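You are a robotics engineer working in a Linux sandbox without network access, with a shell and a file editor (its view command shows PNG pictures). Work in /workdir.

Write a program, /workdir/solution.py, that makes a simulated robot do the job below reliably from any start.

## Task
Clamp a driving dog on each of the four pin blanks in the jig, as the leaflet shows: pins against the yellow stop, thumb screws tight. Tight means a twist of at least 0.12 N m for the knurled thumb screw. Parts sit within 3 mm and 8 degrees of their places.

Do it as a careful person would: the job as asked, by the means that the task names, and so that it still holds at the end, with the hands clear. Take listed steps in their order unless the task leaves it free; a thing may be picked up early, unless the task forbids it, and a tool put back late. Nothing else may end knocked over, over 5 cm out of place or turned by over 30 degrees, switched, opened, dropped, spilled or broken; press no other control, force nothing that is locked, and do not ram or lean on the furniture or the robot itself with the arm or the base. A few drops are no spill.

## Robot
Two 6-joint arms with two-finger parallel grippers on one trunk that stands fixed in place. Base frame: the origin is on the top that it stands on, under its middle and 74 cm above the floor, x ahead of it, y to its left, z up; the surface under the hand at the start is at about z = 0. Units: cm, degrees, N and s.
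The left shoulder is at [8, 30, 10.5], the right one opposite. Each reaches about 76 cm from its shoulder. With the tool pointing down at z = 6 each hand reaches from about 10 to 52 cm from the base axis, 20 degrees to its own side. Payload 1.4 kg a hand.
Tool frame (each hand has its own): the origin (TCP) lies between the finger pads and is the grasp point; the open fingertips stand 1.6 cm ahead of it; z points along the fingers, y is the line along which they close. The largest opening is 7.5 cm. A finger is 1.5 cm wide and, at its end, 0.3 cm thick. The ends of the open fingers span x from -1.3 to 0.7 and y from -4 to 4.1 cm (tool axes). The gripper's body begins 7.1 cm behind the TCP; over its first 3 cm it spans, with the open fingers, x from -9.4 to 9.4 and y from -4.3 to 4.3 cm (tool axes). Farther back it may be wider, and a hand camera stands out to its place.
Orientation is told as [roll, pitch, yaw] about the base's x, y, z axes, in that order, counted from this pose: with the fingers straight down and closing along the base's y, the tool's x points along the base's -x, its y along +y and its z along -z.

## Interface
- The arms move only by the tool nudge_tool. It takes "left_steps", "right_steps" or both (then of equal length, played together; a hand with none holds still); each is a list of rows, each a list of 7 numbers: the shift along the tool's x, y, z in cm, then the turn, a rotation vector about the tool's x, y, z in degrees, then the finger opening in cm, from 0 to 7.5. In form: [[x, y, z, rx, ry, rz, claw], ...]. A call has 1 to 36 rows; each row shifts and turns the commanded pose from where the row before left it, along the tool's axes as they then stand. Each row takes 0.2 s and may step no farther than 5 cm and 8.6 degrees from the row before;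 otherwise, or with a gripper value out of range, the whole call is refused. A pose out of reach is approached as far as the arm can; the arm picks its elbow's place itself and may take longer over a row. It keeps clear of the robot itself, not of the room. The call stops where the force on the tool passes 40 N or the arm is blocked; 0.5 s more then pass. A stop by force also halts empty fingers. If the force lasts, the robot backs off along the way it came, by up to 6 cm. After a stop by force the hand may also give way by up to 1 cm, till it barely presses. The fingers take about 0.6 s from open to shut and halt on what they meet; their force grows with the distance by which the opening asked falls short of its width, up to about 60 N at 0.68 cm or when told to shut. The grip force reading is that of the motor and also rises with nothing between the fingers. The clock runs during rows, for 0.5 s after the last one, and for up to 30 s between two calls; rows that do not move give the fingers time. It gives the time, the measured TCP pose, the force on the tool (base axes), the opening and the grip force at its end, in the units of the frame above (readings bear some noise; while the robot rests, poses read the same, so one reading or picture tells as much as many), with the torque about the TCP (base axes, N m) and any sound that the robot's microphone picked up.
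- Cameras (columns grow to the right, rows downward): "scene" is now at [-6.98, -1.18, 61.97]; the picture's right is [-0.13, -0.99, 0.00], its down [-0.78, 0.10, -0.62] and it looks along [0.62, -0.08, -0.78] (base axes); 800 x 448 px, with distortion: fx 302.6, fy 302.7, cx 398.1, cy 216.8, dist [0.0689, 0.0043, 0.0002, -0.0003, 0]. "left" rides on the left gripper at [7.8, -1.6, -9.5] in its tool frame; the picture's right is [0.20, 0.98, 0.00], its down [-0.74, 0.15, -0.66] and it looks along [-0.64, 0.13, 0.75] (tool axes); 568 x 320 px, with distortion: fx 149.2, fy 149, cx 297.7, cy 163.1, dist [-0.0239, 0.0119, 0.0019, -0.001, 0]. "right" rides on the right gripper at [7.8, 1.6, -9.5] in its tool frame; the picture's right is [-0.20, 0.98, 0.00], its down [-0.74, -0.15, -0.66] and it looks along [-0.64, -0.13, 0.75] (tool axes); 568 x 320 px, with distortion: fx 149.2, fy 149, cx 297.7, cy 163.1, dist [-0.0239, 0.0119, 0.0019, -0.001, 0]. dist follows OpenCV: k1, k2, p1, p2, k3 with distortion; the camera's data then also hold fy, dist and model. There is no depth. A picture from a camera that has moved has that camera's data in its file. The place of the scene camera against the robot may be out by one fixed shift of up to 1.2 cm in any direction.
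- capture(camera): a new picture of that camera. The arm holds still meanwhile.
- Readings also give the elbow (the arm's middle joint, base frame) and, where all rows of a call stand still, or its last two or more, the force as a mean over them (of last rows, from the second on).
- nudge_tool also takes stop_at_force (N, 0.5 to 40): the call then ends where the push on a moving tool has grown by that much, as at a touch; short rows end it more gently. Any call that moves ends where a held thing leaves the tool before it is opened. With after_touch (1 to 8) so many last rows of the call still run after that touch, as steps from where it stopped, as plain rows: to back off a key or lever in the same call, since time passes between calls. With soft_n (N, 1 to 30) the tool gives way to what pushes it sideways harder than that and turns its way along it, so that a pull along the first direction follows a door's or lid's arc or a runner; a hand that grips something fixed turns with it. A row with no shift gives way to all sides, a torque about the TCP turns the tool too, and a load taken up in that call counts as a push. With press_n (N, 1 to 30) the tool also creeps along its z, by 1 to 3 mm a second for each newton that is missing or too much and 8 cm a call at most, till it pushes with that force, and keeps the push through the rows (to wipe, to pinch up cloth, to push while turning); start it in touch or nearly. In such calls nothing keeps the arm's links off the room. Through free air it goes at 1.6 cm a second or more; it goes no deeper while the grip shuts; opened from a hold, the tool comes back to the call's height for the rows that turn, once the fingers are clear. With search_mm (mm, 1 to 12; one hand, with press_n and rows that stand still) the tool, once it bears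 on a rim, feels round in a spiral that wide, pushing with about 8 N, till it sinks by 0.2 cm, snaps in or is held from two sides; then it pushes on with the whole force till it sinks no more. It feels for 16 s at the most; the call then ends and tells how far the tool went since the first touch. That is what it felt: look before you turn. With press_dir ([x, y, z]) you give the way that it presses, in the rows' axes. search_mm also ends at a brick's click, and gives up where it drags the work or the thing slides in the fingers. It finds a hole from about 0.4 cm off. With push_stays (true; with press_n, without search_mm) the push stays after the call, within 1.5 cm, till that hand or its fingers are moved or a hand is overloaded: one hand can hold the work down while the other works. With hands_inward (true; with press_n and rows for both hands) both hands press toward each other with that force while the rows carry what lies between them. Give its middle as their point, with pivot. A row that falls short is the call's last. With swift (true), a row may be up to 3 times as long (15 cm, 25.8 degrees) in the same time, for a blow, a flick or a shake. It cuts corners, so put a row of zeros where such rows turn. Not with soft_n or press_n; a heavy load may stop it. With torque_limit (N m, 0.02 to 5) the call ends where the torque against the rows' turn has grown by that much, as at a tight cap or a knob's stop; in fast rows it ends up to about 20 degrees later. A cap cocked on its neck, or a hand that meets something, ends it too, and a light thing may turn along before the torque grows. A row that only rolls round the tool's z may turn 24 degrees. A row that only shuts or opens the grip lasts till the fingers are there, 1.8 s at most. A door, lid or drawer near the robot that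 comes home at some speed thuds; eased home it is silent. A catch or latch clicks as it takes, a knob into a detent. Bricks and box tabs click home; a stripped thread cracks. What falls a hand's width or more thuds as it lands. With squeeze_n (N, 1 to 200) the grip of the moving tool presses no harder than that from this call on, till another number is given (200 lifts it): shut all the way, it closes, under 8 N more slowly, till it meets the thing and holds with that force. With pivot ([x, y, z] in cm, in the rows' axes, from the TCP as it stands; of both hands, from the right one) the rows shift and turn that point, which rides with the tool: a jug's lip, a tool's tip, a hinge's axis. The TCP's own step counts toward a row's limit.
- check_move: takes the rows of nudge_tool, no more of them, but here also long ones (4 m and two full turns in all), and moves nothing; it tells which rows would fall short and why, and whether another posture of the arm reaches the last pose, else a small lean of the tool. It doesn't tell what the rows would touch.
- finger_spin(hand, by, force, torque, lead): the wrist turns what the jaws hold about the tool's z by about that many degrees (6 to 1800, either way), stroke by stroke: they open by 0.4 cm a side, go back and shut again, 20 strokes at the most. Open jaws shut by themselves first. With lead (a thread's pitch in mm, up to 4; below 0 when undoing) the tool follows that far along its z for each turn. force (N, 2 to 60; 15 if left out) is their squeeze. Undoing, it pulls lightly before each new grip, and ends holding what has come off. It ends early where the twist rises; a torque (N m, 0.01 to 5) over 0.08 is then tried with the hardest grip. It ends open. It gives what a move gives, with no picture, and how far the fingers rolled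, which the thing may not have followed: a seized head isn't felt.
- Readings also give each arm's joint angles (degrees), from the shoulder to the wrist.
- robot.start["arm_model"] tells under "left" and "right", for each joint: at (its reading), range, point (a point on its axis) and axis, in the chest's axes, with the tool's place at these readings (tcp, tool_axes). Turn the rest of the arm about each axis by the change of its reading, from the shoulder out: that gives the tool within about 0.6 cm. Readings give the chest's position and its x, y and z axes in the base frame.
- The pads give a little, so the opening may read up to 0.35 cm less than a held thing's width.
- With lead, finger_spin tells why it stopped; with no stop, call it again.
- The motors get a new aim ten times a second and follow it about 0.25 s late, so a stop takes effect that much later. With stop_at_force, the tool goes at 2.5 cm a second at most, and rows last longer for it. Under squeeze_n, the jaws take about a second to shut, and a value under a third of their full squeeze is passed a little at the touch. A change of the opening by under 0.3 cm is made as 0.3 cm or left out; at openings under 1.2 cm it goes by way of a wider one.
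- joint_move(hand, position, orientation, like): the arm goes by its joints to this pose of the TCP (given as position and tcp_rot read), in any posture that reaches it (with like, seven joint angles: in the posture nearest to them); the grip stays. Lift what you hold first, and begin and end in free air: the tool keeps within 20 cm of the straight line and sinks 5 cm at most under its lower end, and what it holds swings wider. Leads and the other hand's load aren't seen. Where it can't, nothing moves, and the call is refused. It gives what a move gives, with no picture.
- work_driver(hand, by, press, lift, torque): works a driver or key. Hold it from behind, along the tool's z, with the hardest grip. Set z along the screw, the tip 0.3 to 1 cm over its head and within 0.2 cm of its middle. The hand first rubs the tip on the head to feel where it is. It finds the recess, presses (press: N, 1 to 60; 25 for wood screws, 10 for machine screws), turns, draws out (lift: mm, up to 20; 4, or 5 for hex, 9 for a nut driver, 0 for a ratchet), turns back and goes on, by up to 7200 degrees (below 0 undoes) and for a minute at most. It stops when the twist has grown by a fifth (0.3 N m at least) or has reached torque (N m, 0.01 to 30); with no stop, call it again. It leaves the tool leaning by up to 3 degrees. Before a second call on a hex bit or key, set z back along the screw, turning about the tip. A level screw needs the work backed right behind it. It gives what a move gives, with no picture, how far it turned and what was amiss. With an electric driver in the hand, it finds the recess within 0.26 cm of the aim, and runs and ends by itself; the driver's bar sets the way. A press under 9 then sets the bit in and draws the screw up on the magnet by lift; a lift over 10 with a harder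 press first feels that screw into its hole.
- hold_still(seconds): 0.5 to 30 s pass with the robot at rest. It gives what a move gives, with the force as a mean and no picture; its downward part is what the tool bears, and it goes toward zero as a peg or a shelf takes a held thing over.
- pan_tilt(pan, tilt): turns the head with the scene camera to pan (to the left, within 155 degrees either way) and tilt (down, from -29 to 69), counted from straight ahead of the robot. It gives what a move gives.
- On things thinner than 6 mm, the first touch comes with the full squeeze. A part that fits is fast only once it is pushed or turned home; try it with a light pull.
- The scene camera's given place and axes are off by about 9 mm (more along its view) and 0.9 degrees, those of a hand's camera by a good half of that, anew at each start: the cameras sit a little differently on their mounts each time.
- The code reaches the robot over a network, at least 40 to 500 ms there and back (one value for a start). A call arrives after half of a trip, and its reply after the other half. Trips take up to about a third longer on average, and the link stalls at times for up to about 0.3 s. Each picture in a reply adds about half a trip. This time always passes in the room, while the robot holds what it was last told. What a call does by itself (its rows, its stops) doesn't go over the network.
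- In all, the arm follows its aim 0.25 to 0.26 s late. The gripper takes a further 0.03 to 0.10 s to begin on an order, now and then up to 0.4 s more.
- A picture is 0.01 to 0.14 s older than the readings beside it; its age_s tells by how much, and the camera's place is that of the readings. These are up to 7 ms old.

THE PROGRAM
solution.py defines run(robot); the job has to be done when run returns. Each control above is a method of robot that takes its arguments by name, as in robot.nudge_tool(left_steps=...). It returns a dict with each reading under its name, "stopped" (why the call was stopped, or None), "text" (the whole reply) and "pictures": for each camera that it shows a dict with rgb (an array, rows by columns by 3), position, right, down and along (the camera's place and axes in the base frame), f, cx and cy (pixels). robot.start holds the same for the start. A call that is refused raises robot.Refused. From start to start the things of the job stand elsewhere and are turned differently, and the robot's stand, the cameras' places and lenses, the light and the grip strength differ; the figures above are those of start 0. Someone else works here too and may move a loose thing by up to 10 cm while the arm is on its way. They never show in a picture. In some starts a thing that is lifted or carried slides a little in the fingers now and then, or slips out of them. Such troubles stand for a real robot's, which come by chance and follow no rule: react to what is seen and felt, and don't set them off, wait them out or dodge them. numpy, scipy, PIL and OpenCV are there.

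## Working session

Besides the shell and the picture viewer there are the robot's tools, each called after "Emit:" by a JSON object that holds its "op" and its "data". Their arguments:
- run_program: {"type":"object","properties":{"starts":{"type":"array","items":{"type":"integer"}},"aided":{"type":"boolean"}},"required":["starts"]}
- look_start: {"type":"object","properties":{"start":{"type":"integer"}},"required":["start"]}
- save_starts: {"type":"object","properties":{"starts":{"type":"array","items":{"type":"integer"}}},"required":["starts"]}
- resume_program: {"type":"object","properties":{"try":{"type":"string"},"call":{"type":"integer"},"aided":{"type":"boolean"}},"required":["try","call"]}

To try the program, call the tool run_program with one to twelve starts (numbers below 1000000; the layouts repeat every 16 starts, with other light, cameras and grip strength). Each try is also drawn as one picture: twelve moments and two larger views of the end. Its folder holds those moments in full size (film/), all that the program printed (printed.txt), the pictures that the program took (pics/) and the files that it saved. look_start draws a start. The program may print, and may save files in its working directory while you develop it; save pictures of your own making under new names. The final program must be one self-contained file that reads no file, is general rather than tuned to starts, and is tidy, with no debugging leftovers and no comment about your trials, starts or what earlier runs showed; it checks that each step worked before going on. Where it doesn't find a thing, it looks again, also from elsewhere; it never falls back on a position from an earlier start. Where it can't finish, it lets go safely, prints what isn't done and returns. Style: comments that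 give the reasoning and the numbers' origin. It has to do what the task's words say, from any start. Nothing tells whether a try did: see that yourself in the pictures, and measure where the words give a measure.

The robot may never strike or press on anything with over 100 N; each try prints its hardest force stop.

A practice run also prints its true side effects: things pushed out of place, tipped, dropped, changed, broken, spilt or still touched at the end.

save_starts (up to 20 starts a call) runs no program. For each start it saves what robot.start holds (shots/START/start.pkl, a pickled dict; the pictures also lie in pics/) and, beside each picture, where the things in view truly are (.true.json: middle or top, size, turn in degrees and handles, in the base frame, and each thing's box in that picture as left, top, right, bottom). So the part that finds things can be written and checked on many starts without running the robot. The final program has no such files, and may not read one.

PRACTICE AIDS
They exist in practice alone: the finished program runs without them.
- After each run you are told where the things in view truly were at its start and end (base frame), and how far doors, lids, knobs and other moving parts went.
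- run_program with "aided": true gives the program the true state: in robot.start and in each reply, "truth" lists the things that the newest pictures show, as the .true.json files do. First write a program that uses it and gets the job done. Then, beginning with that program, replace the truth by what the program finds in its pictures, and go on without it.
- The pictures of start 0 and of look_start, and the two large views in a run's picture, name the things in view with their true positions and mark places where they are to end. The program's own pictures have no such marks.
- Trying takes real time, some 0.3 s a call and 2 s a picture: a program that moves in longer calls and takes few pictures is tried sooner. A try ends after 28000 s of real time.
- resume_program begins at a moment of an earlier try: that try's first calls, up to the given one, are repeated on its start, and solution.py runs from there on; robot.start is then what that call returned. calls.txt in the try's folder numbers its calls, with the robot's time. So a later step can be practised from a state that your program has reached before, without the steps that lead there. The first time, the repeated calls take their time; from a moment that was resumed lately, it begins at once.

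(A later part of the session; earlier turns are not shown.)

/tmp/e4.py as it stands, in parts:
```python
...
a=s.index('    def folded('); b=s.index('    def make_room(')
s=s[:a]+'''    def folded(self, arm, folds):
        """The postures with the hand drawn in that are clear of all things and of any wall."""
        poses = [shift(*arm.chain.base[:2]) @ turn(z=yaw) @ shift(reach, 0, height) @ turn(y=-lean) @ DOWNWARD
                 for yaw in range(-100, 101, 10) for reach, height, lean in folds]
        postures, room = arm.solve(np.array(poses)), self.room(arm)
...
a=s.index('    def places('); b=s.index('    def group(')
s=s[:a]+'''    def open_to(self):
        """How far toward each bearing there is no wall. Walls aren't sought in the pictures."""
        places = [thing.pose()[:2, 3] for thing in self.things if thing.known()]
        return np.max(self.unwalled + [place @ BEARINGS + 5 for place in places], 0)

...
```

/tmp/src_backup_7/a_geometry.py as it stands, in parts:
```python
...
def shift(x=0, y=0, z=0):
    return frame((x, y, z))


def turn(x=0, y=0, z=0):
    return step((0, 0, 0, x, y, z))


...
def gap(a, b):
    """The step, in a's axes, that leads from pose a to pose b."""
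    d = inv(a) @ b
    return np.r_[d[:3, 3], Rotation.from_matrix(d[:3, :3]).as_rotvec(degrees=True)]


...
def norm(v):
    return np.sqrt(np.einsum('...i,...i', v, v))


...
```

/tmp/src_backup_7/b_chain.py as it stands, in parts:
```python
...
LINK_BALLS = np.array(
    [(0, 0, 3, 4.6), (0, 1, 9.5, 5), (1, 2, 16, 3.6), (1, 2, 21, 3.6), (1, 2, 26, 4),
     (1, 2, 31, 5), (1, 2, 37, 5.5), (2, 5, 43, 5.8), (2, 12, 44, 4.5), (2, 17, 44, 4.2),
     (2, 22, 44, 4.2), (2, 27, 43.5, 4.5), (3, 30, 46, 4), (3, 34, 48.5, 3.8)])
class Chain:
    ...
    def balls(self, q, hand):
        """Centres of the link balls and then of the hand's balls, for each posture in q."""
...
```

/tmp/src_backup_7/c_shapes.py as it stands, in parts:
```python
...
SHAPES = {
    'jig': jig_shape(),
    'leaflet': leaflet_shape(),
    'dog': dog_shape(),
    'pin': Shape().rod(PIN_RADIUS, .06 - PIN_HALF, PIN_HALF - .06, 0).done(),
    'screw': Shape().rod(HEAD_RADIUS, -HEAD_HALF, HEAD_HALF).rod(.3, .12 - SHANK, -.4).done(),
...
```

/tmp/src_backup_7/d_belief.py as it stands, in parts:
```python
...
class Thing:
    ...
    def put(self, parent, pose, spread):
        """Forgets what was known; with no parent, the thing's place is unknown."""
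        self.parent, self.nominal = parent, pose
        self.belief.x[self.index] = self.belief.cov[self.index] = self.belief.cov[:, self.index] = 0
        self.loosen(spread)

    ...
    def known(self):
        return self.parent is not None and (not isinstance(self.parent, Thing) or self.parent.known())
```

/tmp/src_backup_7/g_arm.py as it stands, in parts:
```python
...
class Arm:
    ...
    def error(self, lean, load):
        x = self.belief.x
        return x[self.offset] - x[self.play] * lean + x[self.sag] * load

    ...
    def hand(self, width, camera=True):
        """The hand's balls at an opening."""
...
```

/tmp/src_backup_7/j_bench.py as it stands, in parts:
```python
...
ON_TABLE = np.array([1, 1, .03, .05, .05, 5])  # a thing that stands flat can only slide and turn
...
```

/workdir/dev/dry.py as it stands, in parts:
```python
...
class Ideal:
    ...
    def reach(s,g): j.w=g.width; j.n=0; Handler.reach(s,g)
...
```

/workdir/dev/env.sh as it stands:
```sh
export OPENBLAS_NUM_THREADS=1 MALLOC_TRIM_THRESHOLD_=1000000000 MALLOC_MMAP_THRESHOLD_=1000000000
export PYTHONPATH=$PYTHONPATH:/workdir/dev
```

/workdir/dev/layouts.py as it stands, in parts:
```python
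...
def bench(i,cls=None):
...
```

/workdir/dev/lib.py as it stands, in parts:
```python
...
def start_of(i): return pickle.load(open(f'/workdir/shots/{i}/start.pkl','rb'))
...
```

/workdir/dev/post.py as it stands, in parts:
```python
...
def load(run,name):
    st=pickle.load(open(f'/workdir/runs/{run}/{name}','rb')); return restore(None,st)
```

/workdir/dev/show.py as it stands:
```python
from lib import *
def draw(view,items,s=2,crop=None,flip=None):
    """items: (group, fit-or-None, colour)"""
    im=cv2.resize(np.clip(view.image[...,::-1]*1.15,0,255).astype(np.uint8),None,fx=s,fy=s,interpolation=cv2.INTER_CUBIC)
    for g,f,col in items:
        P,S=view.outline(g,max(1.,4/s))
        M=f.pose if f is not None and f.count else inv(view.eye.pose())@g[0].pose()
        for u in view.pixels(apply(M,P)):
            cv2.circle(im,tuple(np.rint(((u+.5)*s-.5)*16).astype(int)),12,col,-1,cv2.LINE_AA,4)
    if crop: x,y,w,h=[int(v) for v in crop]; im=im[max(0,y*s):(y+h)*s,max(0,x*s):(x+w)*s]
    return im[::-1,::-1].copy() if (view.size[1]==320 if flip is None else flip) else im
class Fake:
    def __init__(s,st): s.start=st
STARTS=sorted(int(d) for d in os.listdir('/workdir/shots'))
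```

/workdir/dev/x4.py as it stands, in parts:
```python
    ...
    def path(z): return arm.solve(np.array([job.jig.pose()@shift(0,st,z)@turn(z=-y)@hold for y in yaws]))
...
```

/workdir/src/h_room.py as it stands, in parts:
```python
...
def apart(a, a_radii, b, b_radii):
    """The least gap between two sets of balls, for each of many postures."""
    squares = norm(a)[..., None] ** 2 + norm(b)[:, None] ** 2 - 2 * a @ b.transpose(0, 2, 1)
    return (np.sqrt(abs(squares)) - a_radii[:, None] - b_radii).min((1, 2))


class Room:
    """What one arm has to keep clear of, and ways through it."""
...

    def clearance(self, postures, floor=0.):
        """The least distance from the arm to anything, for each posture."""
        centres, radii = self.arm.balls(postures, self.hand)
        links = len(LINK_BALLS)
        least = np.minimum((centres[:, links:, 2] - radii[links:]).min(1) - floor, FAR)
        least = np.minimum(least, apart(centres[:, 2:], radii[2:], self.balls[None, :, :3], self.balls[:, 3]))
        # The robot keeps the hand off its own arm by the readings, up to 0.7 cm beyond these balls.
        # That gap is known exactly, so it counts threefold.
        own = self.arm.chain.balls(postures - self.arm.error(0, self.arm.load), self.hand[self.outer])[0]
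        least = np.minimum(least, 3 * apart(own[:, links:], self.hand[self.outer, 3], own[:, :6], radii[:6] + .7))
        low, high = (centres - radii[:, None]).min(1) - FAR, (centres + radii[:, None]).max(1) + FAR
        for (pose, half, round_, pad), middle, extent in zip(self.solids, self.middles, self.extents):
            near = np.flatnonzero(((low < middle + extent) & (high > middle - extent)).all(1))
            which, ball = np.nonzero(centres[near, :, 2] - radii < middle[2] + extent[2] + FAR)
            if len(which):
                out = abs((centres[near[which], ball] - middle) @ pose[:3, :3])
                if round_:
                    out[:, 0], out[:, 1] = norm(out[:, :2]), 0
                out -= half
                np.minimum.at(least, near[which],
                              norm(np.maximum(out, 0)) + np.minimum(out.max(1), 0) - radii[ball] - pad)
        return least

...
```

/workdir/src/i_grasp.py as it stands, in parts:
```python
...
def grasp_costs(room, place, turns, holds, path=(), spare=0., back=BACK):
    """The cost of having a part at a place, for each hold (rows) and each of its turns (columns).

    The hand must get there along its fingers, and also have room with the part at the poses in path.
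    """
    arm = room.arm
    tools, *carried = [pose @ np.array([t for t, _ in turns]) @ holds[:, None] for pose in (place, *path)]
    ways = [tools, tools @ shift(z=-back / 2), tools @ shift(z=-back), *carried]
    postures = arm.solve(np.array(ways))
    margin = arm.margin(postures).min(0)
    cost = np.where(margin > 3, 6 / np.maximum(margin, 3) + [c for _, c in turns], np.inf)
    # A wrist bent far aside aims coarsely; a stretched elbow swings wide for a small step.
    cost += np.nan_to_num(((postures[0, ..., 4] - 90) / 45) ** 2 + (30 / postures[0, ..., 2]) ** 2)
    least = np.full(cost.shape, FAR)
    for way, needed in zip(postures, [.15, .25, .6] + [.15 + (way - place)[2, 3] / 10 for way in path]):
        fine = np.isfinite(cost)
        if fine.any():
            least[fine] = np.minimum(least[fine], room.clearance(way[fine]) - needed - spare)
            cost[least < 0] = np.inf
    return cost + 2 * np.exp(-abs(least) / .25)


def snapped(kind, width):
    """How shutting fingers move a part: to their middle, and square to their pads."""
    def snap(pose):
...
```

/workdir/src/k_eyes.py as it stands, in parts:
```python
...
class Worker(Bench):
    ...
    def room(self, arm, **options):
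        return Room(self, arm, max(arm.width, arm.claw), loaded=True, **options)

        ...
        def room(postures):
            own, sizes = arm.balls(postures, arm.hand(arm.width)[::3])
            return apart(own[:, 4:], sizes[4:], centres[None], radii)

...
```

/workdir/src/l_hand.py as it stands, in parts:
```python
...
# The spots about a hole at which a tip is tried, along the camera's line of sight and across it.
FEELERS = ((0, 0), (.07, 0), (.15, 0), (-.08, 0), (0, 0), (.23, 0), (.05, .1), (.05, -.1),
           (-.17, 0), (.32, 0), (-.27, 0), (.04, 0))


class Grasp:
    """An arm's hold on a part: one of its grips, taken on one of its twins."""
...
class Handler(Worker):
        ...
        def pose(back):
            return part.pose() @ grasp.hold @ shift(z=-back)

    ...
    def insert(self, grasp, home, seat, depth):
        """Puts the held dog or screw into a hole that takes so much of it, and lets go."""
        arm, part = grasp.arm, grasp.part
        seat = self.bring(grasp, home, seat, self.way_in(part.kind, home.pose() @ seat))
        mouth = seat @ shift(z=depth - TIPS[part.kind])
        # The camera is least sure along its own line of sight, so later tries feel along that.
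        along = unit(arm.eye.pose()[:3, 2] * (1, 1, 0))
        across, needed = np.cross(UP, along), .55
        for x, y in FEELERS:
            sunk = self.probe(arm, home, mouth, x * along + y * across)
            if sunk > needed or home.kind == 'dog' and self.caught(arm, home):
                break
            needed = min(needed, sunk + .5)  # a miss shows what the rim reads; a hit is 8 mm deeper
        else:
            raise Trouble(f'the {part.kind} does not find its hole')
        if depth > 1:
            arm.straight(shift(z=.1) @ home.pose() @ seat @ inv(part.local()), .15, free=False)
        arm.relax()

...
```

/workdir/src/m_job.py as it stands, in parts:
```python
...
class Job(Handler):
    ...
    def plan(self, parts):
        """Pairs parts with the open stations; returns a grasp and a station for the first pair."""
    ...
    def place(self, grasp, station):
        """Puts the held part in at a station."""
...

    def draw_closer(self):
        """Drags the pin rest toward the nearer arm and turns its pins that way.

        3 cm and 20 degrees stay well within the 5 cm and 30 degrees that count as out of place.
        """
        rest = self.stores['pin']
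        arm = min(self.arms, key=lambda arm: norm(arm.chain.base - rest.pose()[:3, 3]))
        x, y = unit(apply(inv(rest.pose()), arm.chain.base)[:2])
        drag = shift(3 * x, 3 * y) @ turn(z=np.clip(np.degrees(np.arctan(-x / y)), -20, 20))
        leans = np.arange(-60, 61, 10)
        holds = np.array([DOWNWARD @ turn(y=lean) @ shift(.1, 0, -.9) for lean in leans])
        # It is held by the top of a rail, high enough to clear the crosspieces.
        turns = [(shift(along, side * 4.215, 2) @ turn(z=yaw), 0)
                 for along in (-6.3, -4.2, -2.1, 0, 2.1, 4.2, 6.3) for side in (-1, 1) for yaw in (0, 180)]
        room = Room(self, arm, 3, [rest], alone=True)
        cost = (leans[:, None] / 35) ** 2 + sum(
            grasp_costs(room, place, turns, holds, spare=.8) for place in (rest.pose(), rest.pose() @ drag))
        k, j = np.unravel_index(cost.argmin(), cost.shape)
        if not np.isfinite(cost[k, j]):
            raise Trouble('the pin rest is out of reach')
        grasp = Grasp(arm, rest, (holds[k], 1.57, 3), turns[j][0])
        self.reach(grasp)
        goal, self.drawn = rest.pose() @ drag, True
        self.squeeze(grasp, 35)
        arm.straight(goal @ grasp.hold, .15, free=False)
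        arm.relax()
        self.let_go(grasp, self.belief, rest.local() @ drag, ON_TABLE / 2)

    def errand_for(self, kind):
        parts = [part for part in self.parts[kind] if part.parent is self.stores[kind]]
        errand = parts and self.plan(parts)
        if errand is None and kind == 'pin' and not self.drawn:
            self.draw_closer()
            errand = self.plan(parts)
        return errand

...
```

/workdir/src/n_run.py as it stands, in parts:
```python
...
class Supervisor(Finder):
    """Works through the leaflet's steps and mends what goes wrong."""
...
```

```bash
cd /workdir && cat src/b_chain.py; grep -n "HAND_BALLS\|PART_BALLS" src/c_shapes.py src/b_chain.py
```

```text
# -------------------------------------------------------------------------------- kinematics

JOINTS = [0, 1, 3, 4, 5, 6]  # of the seven angles in a reading, the third never moves
SQUARE = np.array([0., 0, 90, 0, 90, 0])  # upper arm upright, forearm and tool straight ahead
TIP = 1.6  # the fingertips stand this far ahead of the TCP


def hand_balls():
    """Balls that fill the gripper, as (x, y, z, radius, finger) with the fingers shut.

    A finger is a wedge whose outline was measured in the hand cameras' pictures; the body's
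    sizes are those of the robot's description.
    """
    balls = []
    for z in (1.45, 1, .5, 0, -.6, -1.3, -2.1, -3, -4, -5, -6.2):
        back = np.interp(-z, (-1.6, 3.7, 4.8), (-.8, -4.6, -9.4))
        front = np.interp(-z, (-1.6, 1.3), (.5, .7))
        radius = np.interp(-z, (-1.6, 1.3, 5), (.15, .4, 1.35))
        count = int((front - back - 2 * radius) / max(.6, 1.5 * radius)) + 2
        for x in np.linspace(back + radius, front - radius, count):
            balls += [(x, side * radius, z, radius, side) for side in (-1, 1)]
    balls += [(x, y, -8.3, 1.5, 0) for x in (-8, -5.6, -3.2, -.7) for y in (-2.9, 0, 2.9)]
    balls += [(-4.4, 0, z, 3.3, 0) for z in (-11, -14, -17)]
    return np.array(balls + [(-8, 0, -10, 1.6, 0)])


HAND_BALLS = hand_balls()
# (link, ahead of the base axis, height, radius) in the square posture, from the scene pictures
LINK_BALLS = np.array(
    [(0, 0, 3, 4.6), (0, 1, 9.5, 5), (1, 2, 16, 3.6), (1, 2, 21, 3.6), (1, 2, 26, 4),
     (1, 2, 31, 5), (1, 2, 37, 5.5), (2, 5, 43, 5.8), (2, 12, 44, 4.5), (2, 17, 44, 4.2),
     (2, 22, 44, 4.2), (2, 27, 43.5, 4.5), (3, 30, 46, 4), (3, 34, 48.5, 3.8)])


class Chain:
    """One arm as its motors see it: poses from joint angles and back, for many at once."""

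    def __init__(self, start, side):
        model = start['arm_model'][side]
        chest = frame(start['chest position'], np.transpose(start['chest axes']))
        self.low, self.high = np.array(model['range'], float)[JOINTS].T
        self.zero = np.array(model['at'])[JOINTS]
        self.points = apply(chest, model['point'])[JOINTS]
        self.axes = unit(np.array(model['axis'])[JOINTS] @ chest[:3, :3].T)
        axes = Rotation.from_matrix(np.transpose(model['tool_axes'])).as_matrix()
        self.tcp = chest @ frame(model['tcp'], axes)
        # Counted from the square posture, the links' lengths can be read off directly.
        self.points, self.axes, self.tcp = self.joints(SQUARE)
        self.zero = SQUARE
        self.base = self.points[0]

    def links(self, q):
        """How each link has moved from the posture self.zero."""
        a = np.radians(q - self.zero)[..., None, None]
        k = np.cross(np.eye(3), self.axes[:, None])
        links = np.zeros(a.shape[:-2] + (4, 4))
        links[..., :3, :3] = np.eye(3) + np.sin(a) * k + (1 - np.cos(a)) * (k @ k)
        links[..., :3, 3] = self.points - (links[..., :3, :3] @ self.points[..., None])[..., 0]
        links[..., 3, 3] = 1
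        for j in range(1, 6):
            links[..., j, :, :] = links[..., j - 1, :, :] @ links[..., j, :, :]
        return links

    def tool(self, q):
        return self.links(q)[..., 5, :, :] @ self.tcp

    def joints(self, q):
        """Each joint's point and axis, and the tool's pose."""
        links = self.links(q)
        points = (links[:, :3, :3] @ self.points[..., None])[..., 0] + links[:, :3, 3]
        return points, (links[:, :3, :3] @ self.axes[..., None])[..., 0], links[5] @ self.tcp

    def jacobian(self, q):
        """The tool's step, in its own axes, for a degree of each joint."""
        points, axes, tool = self.joints(q)
        moves = np.radians(np.cross(axes, tool[:3, 3] - points))
        return np.c_[moves @ tool[:3, :3], axes @ tool[:3, :3]].T

    def solve(self, poses):
        """Elbow-up joint angles for the poses; NaN beyond the arm's length."""
        shoulder, elbow, wrist, crossing = self.points[1:5].copy()
        crossing[2] = self.points[5, 2]  # where the last two joints' axes meet
        upper, fore, neck = norm(elbow - shoulder), norm(wrist - elbow), crossing[0] - wrist[0]
        w = poses[..., :3, :3] @ apply(inv(self.tcp), crossing) + poses[..., :3, 3] - self.base
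        swing = np.arctan2(w[..., 1], w[..., 0])
        a = poses[..., :3, :3] @ self.tcp[:3, :3].T
        c, s = np.cos(swing)[..., None], np.sin(swing)[..., None]
        ahead, aside = c * a[..., 0, :] + s * a[..., 1, :], c * a[..., 1, :] - s * a[..., 0, :]
        pitch = np.arctan2(-a[..., 2, 0], ahead[..., 0])
        yaw = np.arcsin(np.clip(aside[..., 0], -1, 1))
        roll = np.arctan2(-aside[..., 2], aside[..., 1])
        r = norm(w[..., :2]) - neck * np.cos(pitch) - (shoulder - self.base)[0]
        z = w[..., 2] + neck * np.sin(pitch) - (shoulder - self.base)[2]
        bend = (r * r + z * z - upper ** 2 - fore ** 2) / (2 * upper * fore)
        bend = np.arccos(np.where(abs(bend) < 1, bend, np.nan))
        lean = np.arctan2(r, z) - np.arctan2(fore * np.sin(bend), upper + fore * np.cos(bend))
        bend = bend + np.arcsin((wrist - elbow)[2] / fore) - np.pi / 2
        q = np.stack([swing, lean, bend, pitch - lean - bend, yaw, roll], -1)
        return SQUARE + np.degrees(q) * np.sign(self.axes.sum(1))

    def margin(self, q):
        """Degrees left to the nearest limit.

        The elbow is kept from straightening (at 14) and the shoulder from leaning far back,
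        where no camera has looked.
        """
        low = np.maximum(self.low, (-180, -45, 20, -180, 10, -180))
        return np.nan_to_num(np.minimum(q - low, self.high - q).min(-1), nan=-99)

    def balls(self, q, hand):
        """Centres of the link balls and then of the hand's balls, for each posture in q."""
        links = self.links(q)
        own = links[..., LINK_BALLS[:, 0].astype(int), :3, :]
        x, y = self.base[0] + LINK_BALLS[:, 1:2], self.base[1]
        arm = own[..., 0] * x + own[..., 1] * y + own[..., 2] * LINK_BALLS[:, 2:3] + own[..., 3]
        tool = links[..., 5, :, :] @ self.tcp
        held = hand[:, :3] @ np.swapaxes(tool[..., :3, :3], -1, -2) + tool[..., None, :3, 3]
        return np.concatenate([arm, held], -2), np.r_[LINK_BALLS[:, 3], hand[:, 3]]


src/c_shapes.py:161:PART_BALLS = {
src/b_chain.py:27:HAND_BALLS = hand_balls()
```

```bash
cd /workdir && . dev/env.sh && python -c "
import cv2,numpy as np
ims=[cv2.imread(f'runs/036_start321/v{k:03d}.jpg') for k in (68,69,71,73)]
print(ims[0].shape)
c=[im[230:700,560:1100] for im in ims]
cv2.imwrite('/tmp/a.png',cv2.resize(np.vstack([np.hstack(c[:2]),np.hstack(c[2:])]),None,fx=1.3,fy=1.3))
"
```

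```text
(960, 1704, 3)
```

View /tmp/a.png

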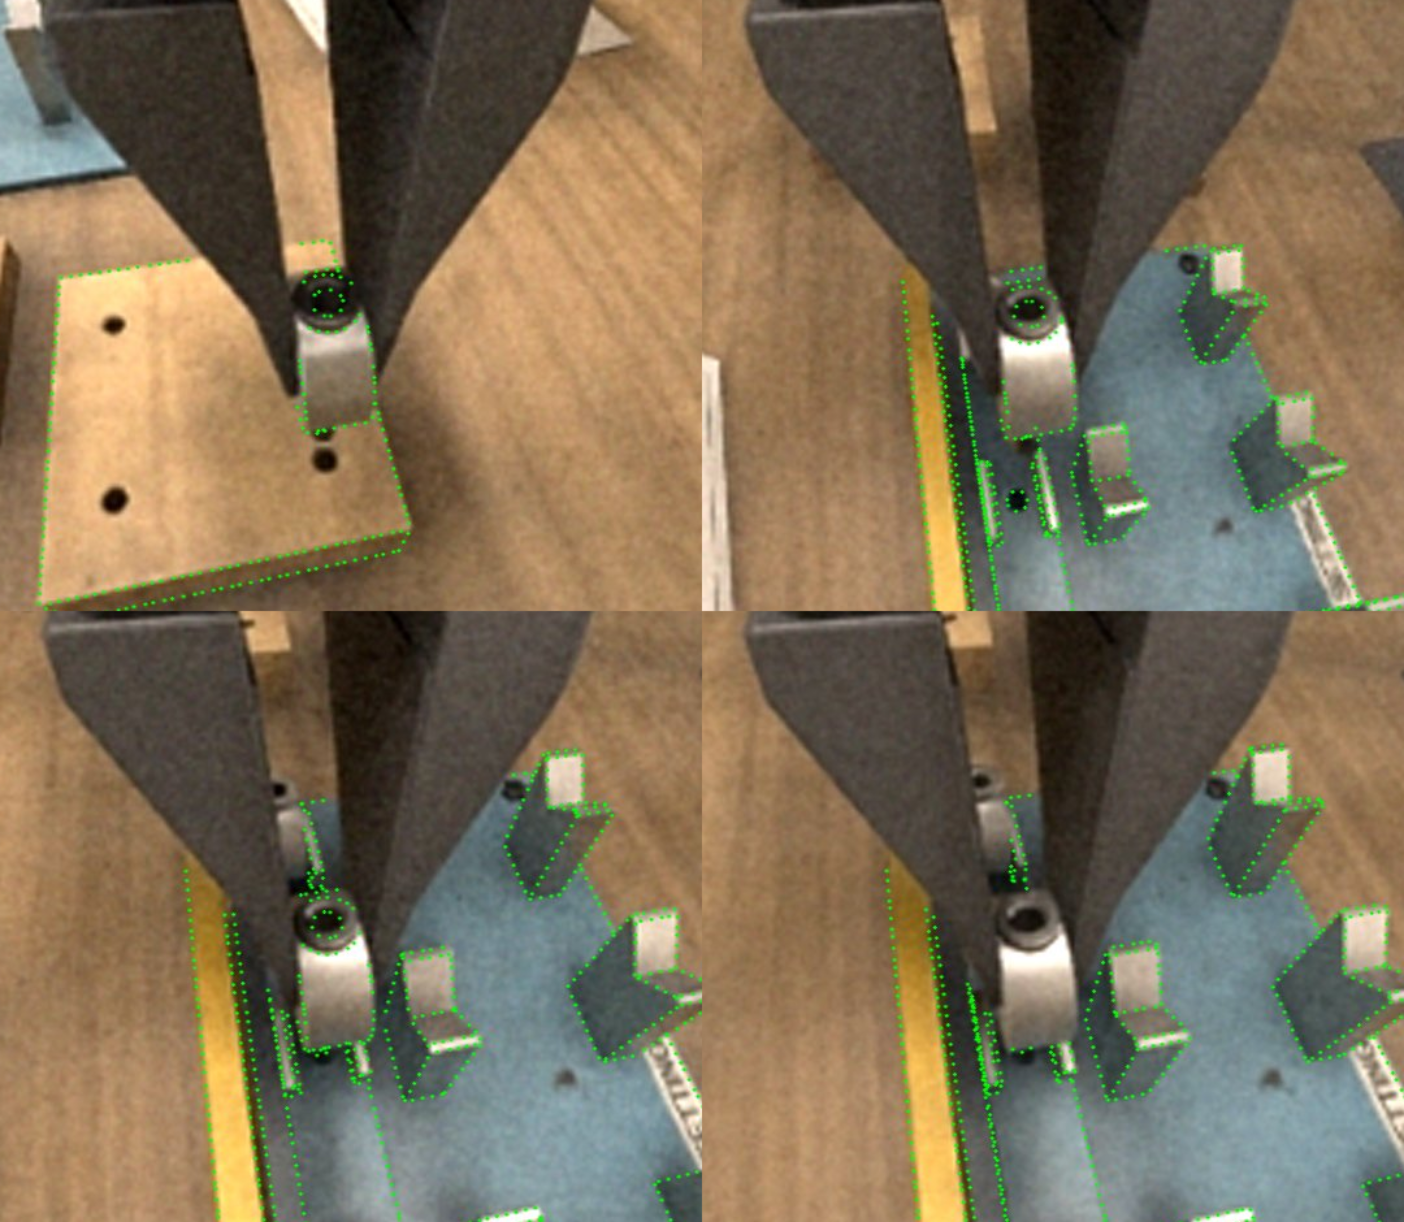

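```bash
cd /workdir && . dev/env.sh && grep -h -A4 "would meet the robot" runs/03[2-6]_start*/log.txt | grep "would meet\|move" | sed 's/ lead.*//; s/  */ /g' | cut -c1-200 | head -70; cat dev/post.py | head -30
```

```text
 TEXT right hand out of reach, approached as far as the arm can: row 7 (row 7: the arm would meet the robot's body; short by 0.4 cm and 0.0 degrees)
 move right n=8 short [ 0.66 -0.13 1.36 -1.69 -0.12 0.59] q [-46.1 -17. 133.9 74.8 65.2 -44.5] tw -0.01 w 2.34
 move right n=1 short [ 0. 0.23 -0. 0.31 -0.12 -0. ] q [-46.2 -14.2 134. 74. 64.8 -44.4] tw -0.01 w 2.34
 TEXT right hand out of reach, approached as far as the arm can: row 5 (row 5: the arm would meet the robot's body; short by 0.4 cm and 0.0 degrees)
 move right n=7 short [-0. 1.21 2.26 -3.05 -0.14 -0.01] q [-26.8 -14.4 134.1 58.1 91. -0.3] tw 0.0 w 3.15
 move right n=1 short [-0. -0.06 -0. 0.17 -0. -0. ] q [-26.8 -11.3 134.2 56.7 91. -0.3] tw 0.01 w 3.15
 TEXT right hand out of reach, approached as far as the arm can: row 3 (row 3: the arm would meet the robot's body; short by 0.5 cm and 0.0 degrees)
RECOVER right arm: out of reach ['fit_next', 'fit_next', 'fetch', 'take', 'reach', 'straight', 'glide', 'move', 'send']
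 move right n=7 short [-0.15 0.09 0.33 0.09 -0. -0.51] q [-43.1 -20.4 126. 67.6 89.9 -1. ] tw -0.01 w 3.15
 TEXT right hand out of reach, approached as far as the arm can: row 3 (row 3: the arm would meet the robot's body; short by 0.5 cm and 1.0 degrees)
RECOVER right arm: out of reach ['fit_next', 'fit_next', 'fetch', 'take', 'reach', 'straight', 'glide', 'move', 'send']
 move right n=7 short [-0.17 0.59 -0.43 0.27 -0. 0.42] q [-42.4 -20.8 125.8 68.7 88.7 -10.4] tw 0.02 w 3.15
 TEXT right hand out of reach, approached as far as the arm can: row 3 (row 3: the arm would meet the robot's body; short by 0.4 cm and 0.0 degrees)
RECOVER right arm: out of reach ['fit_next', 'fit_next', 'fetch', 'take', 'reach', 'straight', 'glide', 'move', 'send']
 move right n=7 short [-0.13 -0.01 0.03 0.32 0.02 -0.23] q [-34.3 -21.1 127.1 68.8 92. 3.5] tw 0.01 w 3.17
 TEXT right hand out of reach, approached as far as the arm can: row 8 (row 8: the arm would meet the robot's body; short by 0.3 cm and 0.0 degrees)
 move right n=9 short [ 0.51 0.08 1.11 -1.32 -0.2 0.31] q [-46.1 -17.1 133.9 74.7 65.2 -44.4] tw 0.03 w 2.32
 move right n=1 short [-0. -0.09 -0. 0.3 -0.03 -0. ] q [-46. -14. 134. 74. 64.8 -44.3] tw 0.03 w 2.32
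 TEXT right hand out of reach, approached as far as the arm can: row 3 (row 3: the arm would meet the robot's body; short by 0.6 cm and 0.0 degrees)
 move right n=4 short [ 0.03 0.42 1.59 -2.34 0. 0.44] q [-41.8 -21.6 133.4 60.2 92.1 0.1] tw 0.02 w 3.17
 TEXT right hand out of reach, approached as far as the arm can: row 3 (row 3: the arm would meet the robot's body; short by 0.5 cm and 1.0 degrees)
RECOVER right arm: out of reach ['fit_next', 'fit_next', 'fetch', 'take', 'reach', 'straight', 'glide', 'move', 'send']
 TEXT right hand out of reach, approached as far as the arm can: row 2 (row 2: the arm would meet the robot's body; short by 0.4 cm and 0.0 degrees)
RECOVER right arm: out of reach ['fit_next', 'fit_next', 'fetch', 'take', 'reach', 'straight', 'glide', 'move', 'send']
 move right n=7 short [-0.09 0.09 -0.01 0.02 0. -0.23] q [-30.3 -21.9 125.8 69.3 91.6 0.8] tw -0.05 w 3.18
 TEXT right hand out of reach, approached as far as the arm can: row 3 (row 3: the arm would meet the robot's body; short by 0.4 cm and 0.0 degrees)
RECOVER right arm: out of reach ['fit_next', 'fit_next', 'fetch', 'take', 'reach', 'straight', 'glide', 'move', 'send']
 move right n=7 short [-0.11 0.19 -0.16 0.34 -0. -0.15] q [-30.7 -21.3 126.1 68.3 91.5 0.7] tw 0.02 w 3.18
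 TEXT right hand out of reach, approached as far as the arm can: row 8 (row 8: the arm would meet the robot's body; short by 0.3 cm and 0.0 degrees)
 move right n=9 short [ 0.36 0.02 1.14 -1.26 -0.03 0.19] q [-45.9 -17. 133.9 74.5 65.1 -44.2] tw 0.02 w 2.32
 move right n=1 short [ 0. 0.07 -0. 0.14 0.02 -0. ] q [-46.1 -14. 133.9 74.1 64.8 -44.1] tw -0.05 w 2.32
 TEXT right hand out of reach, approached as far as the arm can: row 7 (row 7: the arm would meet the robot's body; short by 0.3 cm and 0.0 degrees)
 move right n=8 short [ 0.33 0.17 0.93 -1.18 -0.17 0.48] q [-46.2 -17.1 134.1 74.4 65.2 -44.5] tw 0.01 w 2.33
 move right n=1 short [-0. 0.11 -0. 0.43 0.05 -0. ] q [-46.1 -14.4 134.2 73.7 64.8 -44.4] tw 0.0 w 2.33
 TEXT right hand out of reach, approached as far as the arm can: row 4 (row 4: the arm would meet the robot's body; short by 0.5 cm and 0.0 degrees)
 move right n=5 short [-2.56 -1.4 0.99 2.24 -0.05 -2.76] q [-41.8 -19.6 131.9 75. 57.2 -46. ] tw -0.03 w 1.1
 TEXT right hand out of reach, approached as far as the arm can: row 2 (row 2: the arm would meet the robot's body; short by 0.3 cm and 1.0 degrees)
RECOVER right arm: out of reach ['fit_next', 'fit_next', 'fetch', 'take', 'reach', 'straight', 'glide', 'move', 'send']
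 move right n=7 short [-0.13 0.22 -0.23 0.2 -0. -0.21] q [-30.7 -21.5 126.5 68.6 91.6 0.5] tw 0.0 w 3.16
 TEXT right hand out of reach, approached as far as the arm can: row 5 (row 5: the arm would meet the robot's body; short by 0.5 cm and 0.0 degrees)
 move right n=7 short [ 0.07 0.67 2.16 -3.12 -0.05 -0.06] q [-54.9 -15.3 135.2 58.7 91.2 1.7] tw -0.01 w 3.15
 move right n=1 short [ 0. -0.12 -0. -0.21 -0. -0. ] q [-55. -12.1 135.2 57.6 91.2 1.7] tw -0.04 w 3.15
 TEXT right hand out of reach, approached as far as the arm can: row 4 (row 4: the arm would meet the robot's body; short by 0.4 cm and 0.0 degrees)
RECOVER right arm: out of reach ['fit_next', 'fit_next', 'fetch', 'take', 'reach', 'straight', 'glide', 'move', 'send']
 move right n=7 short [-0.32 0.11 0.31 -0.09 -0.03 -0.36] q [-41.8 -28.5 131.2 60.7 91.3 4.6] tw 0.03 w 3.15
 TEXT right hand out of reach, approached as far as the arm can: row 3 (row 3: the arm would meet the robot's body; short by 0.5 cm and 1.0 degrees)
RECOVER right arm: out of reach ['fit_next', 'fit_next', 'fetch', 'take', 'reach', 'straight', 'glide', 'move', 'send']
 move right n=7 short [-0. 0.05 0.08 0.07 -0. 0.29] q [-42.4 -20.6 125.2 68.9 89. -10.2] tw 0.03 w 3.22
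 TEXT right hand out of reach, approached as far as the arm can: row 4 (row 4: the arm would meet the robot's body; short by 0.4 cm and 0.0 degrees)
 move right n=7 short [-0.07 1.41 2.28 -3.64 -0.02 -0.1 ] q [-43.6 -17.2 135.2 55.7 89.9 -0.7] tw -0.01 w 3.18
 move right n=1 short [-0. -0.22 -0. 0.11 -0. 0. ] q [-43.5 -13.9 135.2 54. 90. -0.8] tw 0.07 w 3.18
 TEXT right hand out of reach, approached as far as the arm can: row 5 (row 5: the arm would meet the robot's body; short by 0.4 cm and 0.0 degrees)
 move right n=7 short [ 0.02 1.02 2.08 -3.08 0.14 -0.3 ] q [-43.6 -16.9 135.6 55.1 89.8 -0.6] tw 0.04 w 3.15
 move right n=1 short [0. 0.24 0. 0.5 0.1 0. ] q [-43.7 -14.1 135.6 53.3 89.8 -0.7] tw -0.03 w 3.15
 TEXT right hand out of reach, approached as far as the arm can: row 8 (row 8: the arm would meet the robot's body; short by 0.3 cm and 0.0 degrees)
 move right n=9 short [ 0.56 -0.11 1.1 -1.29 -0.03 0.36] q [-46.1 -16.9 133.9 74.4 65.1 -44.2] tw -0.02 w 2.31
 move right n=1 short [-0. -0.03 -0. 0.5 0.02 -0. ] q [-46.1 -13.9 134. 73.7 64.7 -44.2] tw 0.01 w 2.31
 TEXT right hand out of reach, approached as far as the arm can: row 7 (row 7: the arm would meet the robot's body; short by 0.4 cm and 0.0 degrees)
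 move right n=8 short [ 0.58 -0.26 1.05 -1.4 -0.14 0.9 ] q [-46.3 -16.8 134. 74.7 65.1 -44.8] tw -0.01 w 2.33
 move right n=1 short [ 0. 0.24 -0. 0.36 0.01 -0. ] q [-46.3 -14.2 134.1 73.9 64.6 -44.8] tw 0.01 w 2.33
from show import *
_o=open
def open_(p,*a): return _o('/tmp/log.txt',*a) if p=='log.txt' else _o(p,*a)
exec(compile(_o('/workdir/dev/dbg.py').read().replace("open('log.txt','w')","sys.stdout"),'dbg','exec'),globals())
def pic(run,name):
    d=json.load(open(f'/workdir/runs/{run}/pics/{name}.json')); d['rgb']=cv2.imread(f'/workdir/runs/{run}/pics/{name}.png')[...,::-1]
    return d
def load(run,name):
    st=pickle.load(open(f'/workdir/runs/{run}/{name}','rb')); return restore(None,st)
```

```bash
cd /workdir && . dev/env.sh && cd dev && cat > /tmp/t.py <<'E'
from post import *
j=load('036_start330','screw0.pkl'); arm=j.arms[1]
def own(q,w):
    r=Room(j,arm,w); h=r.hand[r.outer]
    c,radii=arm.chain.balls(np.array([q],float),h); L=len(LINK_BALLS)
    d=norm(c[0,L:,None]-c[0,None,:6])-h[:,3:4]-radii[:6]-.7
    a,b=np.unravel_index(d.argmin(),d.shape)
    return d.min().round(2),h[a].round(1),b
for q,w in [([-46.2,-14.2,134.,74.,64.8,-44.4],2.3),([-26.8,-11.3,134.2,56.7,91.,-0.3],3.2),([-43.5,-13.9,135.2,54,90,-.8],3.2),([-55,-12.1,135.2,57.6,91.2,1.7],3.2),([-41.8,-21.6,133.4,60.2,92.1,.1],3.2),
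   ([-43.6,-17.2+1.41,135.2+2.28,55.7-3.64,89.9,-.7],3.2),([-26.8,-14.4+1.21,134.1+2.26,58.1-3.05,91,-.3],3.2),([-46.1,-17.1,135.2,73.1,65.1,-44],2.3),([-54.9,-14.6,137.4,55.6,91.2,1.7],3.2)]:
    print(q,own(q,w))
print(arm.chain.low,arm.chain.high, arm.lead)
E
python /tmp/t.py 2>&1 | tail -12 || true; cp /tmp/t.py t_own.py; python t_own.py
```

```text
[-46.2, -14.2, 134.0, 74.0, 64.8, -44.4] (np.float64(1.75), array([  8.5,   0.8, -10.6,   1.6]), np.int64(2))
[-26.8, -11.3, 134.2, 56.7, 91.0, -0.3] (np.float64(1.13), array([  8.5,   0.8, -10.6,   1.6]), np.int64(2))
[-43.5, -13.9, 135.2, 54, 90, -0.8] (np.float64(1.01), array([  8.5,   0.8, -10.6,   1.6]), np.int64(1))
[-55, -12.1, 135.2, 57.6, 91.2, 1.7] (np.float64(0.63), array([  8.5,   0.8, -10.6,   1.6]), np.int64(2))
[-41.8, -21.6, 133.4, 60.2, 92.1, 0.1] (np.float64(0.51), array([  8.5,   0.8, -10.6,   1.6]), np.int64(2))
[-43.6, -15.79, 137.48, 52.06, 89.9, -0.7] (np.float64(0.22), array([  8.5,   0.8, -10.6,   1.6]), np.int64(1))
[-26.8, -13.190000000000001, 136.35999999999999, 55.050000000000004, 91, -0.3] (np.float64(0.42), array([  8.5,   0.8, -10.6,   1.6]), np.int64(1))
[-46.1, -17.1, 135.2, 73.1, 65.1, -44] (np.float64(1.57), array([  8.5,   0.8, -10.6,   1.6]), np.int64(2))
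[-54.9, -14.6, 137.4, 55.6, 91.2, 1.7] (np.float64(0.02), array([  8.5,   0.8, -10.6,   1.6]), np.int64(1))
[-148.  -88.    2.  -88.    2. -118.] [173. 118. 175.  88. 178. 118.] [[-0.32 -1.28 -1.14 -0.83 -0.66 -0.37]
 [ 0.42  1.03  0.85  0.71  0.58  0.58]]
[-46.2, -14.2, 134.0, 74.0, 64.8, -44.4] (np.float64(1.75), array([  8.5,   0.8, -10.6,   1.6]), np.int64(2))
[-26.8, -11.3, 134.2, 56.7, 91.0, -0.3] (np.float64(1.13), array([  8.5,   0.8, -10.6,   1.6]), np.int64(2))
[-43.5, -13.9, 135.2, 54, 90, -0.8] (np.float64(1.01), array([  8.5,   0.8, -10.6,   1.6]), np.int64(1))
[-55, -12.1, 135.2, 57.6, 91.2, 1.7] (np.float64(0.63), array([  8.5,   0.8, -10.6,   1.6]), np.int64(2))
[-41.8, -21.6, 133.4, 60.2, 92.1, 0.1] (np.float64(0.51), array([  8.5,   0.8, -10.6,   1.6]), np.int64(2))
[-43.6, -15.79, 137.48, 52.06, 89.9, -0.7] (np.float64(0.22), array([  8.5,   0.8, -10.6,   1.6]), np.int64(1))
[-26.8, -13.190000000000001, 136.35999999999999, 55.050000000000004, 91, -0.3] (np.float64(0.42), array([  8.5,   0.8, -10.6,   1.6]), np.int64(1))
[-46.1, -17.1, 135.2, 73.1, 65.1, -44] (np.float64(1.57), array([  8.5,   0.8, -10.6,   1.6]), np.int64(2))
[-54.9, -14.6, 137.4, 55.6, 91.2, 1.7] (np.float64(0.02), array([  8.5,   0.8, -10.6,   1.6]), np.int64(1))
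[-148.  -88.    2.  -88.    2. -118.] [173. 118. 175.  88. 178. 118.] [[-0.32 -1.28 -1.14 -0.83 -0.66 -0.37]
 [ 0.42  1.03  0.85  0.71  0.58  0.58]]
```

```bash
cd /workdir && . dev/env.sh && python - <<'E'
import sys
sys.path.insert(0,'/workdir/dev'); from edit import sub
sub('h_room.py','''        # The robot keeps the hand off its own arm by the readings, up to 0.7 cm beyond these balls.
        # That gap is known exactly, so it counts threefold.
        own = self.arm.chain.balls(postures - self.arm.error(0, self.arm.load), self.hand[self.outer])[0]
        least = np.minimum(least, 3 * apart(own[:, links:], self.hand[self.outer, 3], own[:, :6], radii[:6] + .7))
''','''        least = np.minimum(least, 3 * self.own_gap(postures))  # known exactly, so it counts threefold
''')
sub('h_room.py','''    def clearance(self, postures, floor=0.):
''','''    def own_gap(self, postures):
        """The robot keeps the hand off its own arm by the readings, some 0.7 cm beyond these balls."""
        own, radii = self.arm.chain.balls(postures - self.arm.error(0, self.arm.load), self.hand[self.outer])
        links = len(LINK_BALLS)
        return apart(own[:, links:], radii[links:], own[:, :6], radii[:6] + .7)

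    def clearance(self, postures, floor=0.):
''')
sub('i_grasp.py','''            cost[least < 0] = np.inf
    return''','''            cost[least < 0] = np.inf
    # The command runs about 1 cm ahead of the hand, and the robot may refuse it next to its own arm.
    fine = np.isfinite(cost)
    if fine.any():
        cost[fine] += 3 * np.clip(1.3 - room.own_gap(postures[0][fine]), 0, 1)
    return''')
sub('l_hand.py','''FEELERS = ((0, 0), (.07, 0), (.15, 0), (-.08, 0), (0, 0), (.23, 0), (.05, .1), (.05, -.1),
           (-.17, 0), (.32, 0), (-.27, 0), (.04, 0))
''','''FEELERS = {'screw': [(0, 0), (.07, 0), (.15, 0), (-.08, 0), (0, 0), (.23, 0), (.05, .1), (.05, -.1),
                     (-.17, 0), (.32, 0), (-.27, 0), (.04, 0)]}
# A dog's tail is 5 cm long and mostly hidden by its ring, so it may be farther off.
FEELERS['dog'] = FEELERS['screw'] + [(.41, 0), (-.36, 0), (.28, 0), (.5, 0)]
''')
sub('l_hand.py','for x, y in FEELERS:','for x, y in FEELERS[part.kind]:')
E
python dev/build.py; cat dev/layouts.py | head -40; cat dev/show.py | head -20
cat > dev/t_far.py <<'E'
from dry2 import *
def trial(x,y,yaw,verbose=False):
    b=Supervisor(Fake(ST)); J=shift(43,-5.4)@turn(z=-90); b.jig.put(b.belief,J,ON_TABLE)
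    b.stores['pin'].put(b.belief,shift(x,y)@turn(z=yaw-90+90),ON_TABLE)
    return b
E
python - <<'E'
import sys; sys.path.insert(0,'/workdir/dev')
import os; os.chdir('/workdir/dev')
from layouts import *
for i in (0,2,14,15):
    j=bench(i,Supervisor); r=j.stores['pin']
    print(i,r.pose()[:2,3].round(1),gap(np.eye(4),r.pose())[5].round(),[p.pose()[:2,3].round(1) for p in j.parts['pin']], j.leaflet.known() and j.leaflet.pose()[:2,3])
print(SHAPES['pin rest'].bounds)
E
```

```text
from show import *
def bench(i,cls=None):
    st=start_of(i); b=(cls or Bench)(Fake(st)); v=b.view(None,st['pictures']['scene'])
    b.find(b.jig,v); b.find(b.leaflet,v)
    T=[x for k in STARTS if k%16==i%16 for x in truth_of(k)]
    for th in b.stores.values():
        t=[x for x in T if x['name'].startswith(th.kind)]
        if b.find(th,v) and t: b.belief.learn(b.belief,th,shift(*t[0]['centre'][:2])@frame(axes=th.pose()[:3,:3]),np.diag([400,400,0,0,0,0.]))
        elif t: th.put(b.belief,shift(*t[0]['centre'][:2])@turn(z=t[0]['yaw']),ON_TABLE)
    if i%16 in(3,12): b.jig.put(b.belief,shift(25.4,-37),ON_TABLE)
    if i%16==6: b.jig.put(b.belief,shift(35.4,-37),ON_TABLE)
    return b
from lib import *
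def draw(view,items,s=2,crop=None,flip=None):
    """items: (group, fit-or-None, colour)"""
    im=cv2.resize(np.clip(view.image[...,::-1]*1.15,0,255).astype(np.uint8),None,fx=s,fy=s,interpolation=cv2.INTER_CUBIC)
    for g,f,col in items:
        P,S=view.outline(g,max(1.,4/s))
        M=f.pose if f is not None and f.count else inv(view.eye.pose())@g[0].pose()
        for u in view.pixels(apply(M,P)):
            cv2.circle(im,tuple(np.rint(((u+.5)*s-.5)*16).astype(int)),12,col,-1,cv2.LINE_AA,4)
    if crop: x,y,w,h=[int(v) for v in crop]; im=im[max(0,y*s):(y+h)*s,max(0,x*s):(x+w)*s]
    return im[::-1,::-1].copy() if (view.size[1]==320 if flip is None else flip) else im
class Fake:
    def __init__(s,st): s.start=st
STARTS=sorted(int(d) for d in os.listdir('/workdir/shots'))
0 [74.2  6.7] 32.0 [array([68.8,  3.4]), array([72.4,  5.6]), array([75.9,  7.8]), array([79.5, 10. ])] [ 65.61 -30.13]
2 [74.5  3.5] 31.0 [array([69.1,  0.2]), array([72.7,  2.4]), array([76.3,  4.6]), array([79.9,  6.8])] [105.82  -2.54]
14 [73.8 11.1] 19.0 [array([67.8,  9. ]), array([71.8, 10.4]), array([75.8, 11.8]), array([79.7, 13.2])] False
15 [74.9 13.6] 169.0 [array([81.1, 12.4]), array([76.9, 13.2]), array([72.8, 14. ]), array([68.7, 14.8])] [ 55.26 -24.17]
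[(array([[ 1.  ,  0.  ,  0.  ,  0.  ],
       [ 0.  ,  1.  ,  0.  , -4.21],
       [ 0.  ,  0.  ,  1.  ,  1.  ],
       [ 0.  ,  0.  ,  0.  ,  1.  ]]), array([8.2 , 0.78, 1.  ]), False), (array([[ 1.  ,  0.  ,  0.  , -7.33],
       [ 0.  ,  1.  ,  0.  , -4.21],
       [ 0.  ,  0.  ,  1.  ,  2.34],
       [ 0.  ,  0.  ,  0.  ,  1.  ]]), array([0.34, 0.78, 0.34]), False), (array([[ 1.  ,  0.  ,  0.  , -5.26],
       [ 0.  ,  1.  ,  0.  , -4.21],
       [ 0.  ,  0.  ,  1.  ,  2.34],
       [ 0.  ,  0.  ,  0.  ,  1.  ]]), array([0.34, 0.78, 0.34]), False), (array([[ 1.  ,  0.  ,  0.  , -3.13],
       [ 0.  ,  1.  ,  0.  , -4.21],
       [ 0.  ,  0.  ,  1.  ,  2.34],
       [ 0.  ,  0.  ,  0.  ,  1.  ]]), array([0.34, 0.78, 0.34]), False), (array([[ 1.  ,  0.  ,  0.  , -1.07],
       [ 0.  ,  1.  ,  0.  , -4.21],
       [ 0.  ,  0.  ,  1.  ,  2.34],
       [ 0.  ,  0.  ,  0.  ,  1.  ]]), array([0.34, 0.78, 0.34]), False), (array([[ 1.  ,  0.  ,  0.  ,  1.07],
       [ 0.  ,  1.  ,  0.  , -4.21],
       [ 0.  ,  0.  ,  1.  ,  2.34],
       [ 0.  ,  0.  ,  0.  ,  1.  ]]), array([0.34, 0.78, 0.34]), False), (array([[ 1.  ,  0.  ,  0.  ,  3.13],
       [ 0.  ,  1.  ,  0.  , -4.21],
       [ 0.  ,  0.  ,  1.  ,  2.34],
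       [ 0.  ,  0.  ,  0.  ,  1.  ]]), array([0.34, 0.78, 0.34]), False), (array([[ 1.  ,  0.  ,  0.  ,  5.26],
       [ 0.  ,  1.  ,  0.  , -4.21],
       [ 0.  ,  0.  ,  1.  ,  2.34],
       [ 0.  ,  0.  ,  0.  ,  1.  ]]), array([0.34, 0.78, 0.34]), False), (array([[ 1.  ,  0.  ,  0.  ,  7.33],
       [ 0.  ,  1.  ,  0.  , -4.21],
       [ 0.  ,  0.  ,  1.  ,  2.34],
       [ 0.  ,  0.  ,  0.  ,  1.  ]]), array([0.34, 0.78, 0.34]), False), (array([[ 1. ,  0. ,  0. , -7.4],
       [ 0. ,  1. ,  0. ,  0. ],
       [ 0. ,  0. ,  1. ,  0.4],
       [ 0. ,  0. ,  0. ,  1. ]]), array([0.8 , 3.43, 0.4 ]), False), (array([[1.  , 0.  , 0.  , 0.  ],
       [0.  , 1.  , 0.  , 4.21],
       [0.  , 0.  , 1.  , 1.  ],
       [0.  , 0.  , 0.  , 1.  ]]), array([8.2 , 0.78, 1.  ]), False), (array([[ 1.  ,  0.  ,  0.  , -7.33],
       [ 0.  ,  1.  ,  0.  ,  4.21],
       [ 0.  ,  0.  ,  1.  ,  2.34],
       [ 0.  ,  0.  ,  0.  ,  1.  ]]), array([0.34, 0.78, 0.34]), False), (array([[ 1.  ,  0.  ,  0.  , -5.26],
       [ 0.  ,  1.  ,  0.  ,  4.21],
       [ 0.  ,  0.  ,  1.  ,  2.34],
       [ 0.  ,  0.  ,  0.  ,  1.  ]]), array([0.34, 0.78, 0.34]), False), (array([[ 1.  ,  0.  ,  0.  , -3.13],
       [ 0.  ,  1.  ,  0.  ,  4.21],
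       [ 0.  ,  0.  ,  1.  ,  2.34],
       [ 0.  ,  0.  ,  0.  ,  1.  ]]), array([0.34, 0.78, 0.34]), False), (array([[ 1.  ,  0.  ,  0.  , -1.07],
       [ 0.  ,  1.  ,  0.  ,  4.21],
       [ 0.  ,  0.  ,  1.  ,  2.34],
       [ 0.  ,  0.  ,  0.  ,  1.  ]]), array([0.34, 0.78, 0.34]), False), (array([[1.  , 0.  , 0.  , 1.07],
       [0.  , 1.  , 0.  , 4.21],
       [0.  , 0.  , 1.  , 2.34],
       [0.  , 0.  , 0.  , 1.  ]]), array([0.34, 0.78, 0.34]), False), (array([[1.  , 0.  , 0.  , 3.13],
       [0.  , 1.  , 0.  , 4.21],
       [0.  , 0.  , 1.  , 2.34],
       [0.  , 0.  , 0.  , 1.  ]]), array([0.34, 0.78, 0.34]), False), (array([[1.  , 0.  , 0.  , 5.26],
       [0.  , 1.  , 0.  , 4.21],
       [0.  , 0.  , 1.  , 2.34],
       [0.  , 0.  , 0.  , 1.  ]]), array([0.34, 0.78, 0.34]), False), (array([[1.  , 0.  , 0.  , 7.33],
       [0.  , 1.  , 0.  , 4.21],
       [0.  , 0.  , 1.  , 2.34],
       [0.  , 0.  , 0.  , 1.  ]]), array([0.34, 0.78, 0.34]), False), (array([[1. , 0. , 0. , 7.4],
       [0. , 1. , 0. , 0. ],
       [0. , 0. , 1. , 0.4],
       [0. , 0. , 0. , 1. ]]), array([0.8 , 3.43, 0.4 ]), False)]
```

```bash
cd /workdir && . dev/env.sh && python - <<'E'
import sys
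sys.path.insert(0,'/workdir/dev'); from edit import sub
sub('m_job.py','''    def draw_closer(self):
        """Drags the pin rest toward the nearer arm and turns its pins that way.

        3 cm and 20 degrees stay well within the 5 cm and 30 degrees that count as out of place.
        """
        rest = self.stores['pin']
''','''    def dragging_grasp(self, rest):
        """A hold on the pin rest, and a drag that brings it toward the nearer arm and turns its pins that way.

        3 cm and 20 degrees stay well within the 5 cm and 30 degrees that count as out of place.
        """
''')
sub('m_job.py','''        grasp = Grasp(arm, rest, (holds[k], 1.57, 3), turns[j][0])
        self.reach(grasp)
''','''        return Grasp(arm, rest, (holds[k], 1.57, 3), turns[j][0]), drag

    def draw_closer(self, rest):
        grasp, drag = self.dragging_grasp(rest)
        arm = grasp.arm
        self.reach(grasp)
''')
sub('m_job.py',"self.draw_closer()","self.draw_closer(self.stores[kind])")
E
python dev/build.py; cat dev/lib.py | head; cat > dev/t_far.py <<'E'
from dry2 import *
ST=start_of(0)
def trial(x,y,yaw):
    b=Supervisor(Fake(ST)); J=shift(43,-5.4)@turn(z=-90); b.jig.put(b.belief,J,ON_TABLE)
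    r=b.stores['pin']; r.put(b.belief,shift(x,y)@turn(z=yaw),ON_TABLE)
    P=sorted(b.parts['pin'],key=lambda p:p.pose()[0,3])
    far=min(norm((P[-1].pose()[:3,3]-a.chain.base)[:2]) for a in b.arms)
    n=0
    while P and b.plan([P[0]]): P.pop(0).parent=None; n+=1
    if not P: return f'{far:.0f}:ok '
    try: g,drag=b.dragging_grasp(r)
    except Trouble: return f'{far:.0f}:{n}ND'
    r.nominal=r.nominal@drag
    while P and b.plan([P[0]]): P.pop(0).parent=None
    return f'{far:.0f}:{n}'+('XX' if P else 'dr')
for x in map(float,sys.argv[1:]):
  for y in (2,6,10,14):
    print(x,y,*[trial(x,y,a) for a in (-35,-20,-10,0,10,20,35)],flush=True)
E
cd dev; time python t_far.py 75
```

```text
"""dev helper: load the src modules into one namespace"""
import glob, os, sys, pickle, json, time
os.environ.setdefault('OPENBLAS_NUM_THREADS','1')
for _f in sorted(glob.glob('/workdir/src/[a-y]_*.py')):
    exec(compile(open(_f).read(),_f,'exec'),globals())
np.set_printoptions(precision=2,suppress=True,linewidth=200)
def start_of(i): return pickle.load(open(f'/workdir/shots/{i}/start.pkl','rb'))
def truth_of(i):
    out={}
    for c in ('scene','left','right'):
75.0 2 79:3ND 81:3ND 81:3ND 80:3ND 80:3ND 79:ok  78:ok 
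75.0 6 79:3dr 79:3dr 79:3ND 79:3ND 79:ok  78:ok  77:ok 
75.0 10 78:3dr 78:3dr 78:3dr 78:3ND 78:ok  77:ok  76:ok 
75.0 14 77:ok  77:3dr 77:3dr 77:3dr 77:ok  76:ok  75:ok 
real	8m24.317s
user	8m21.645s
sys	0m2.538s
```

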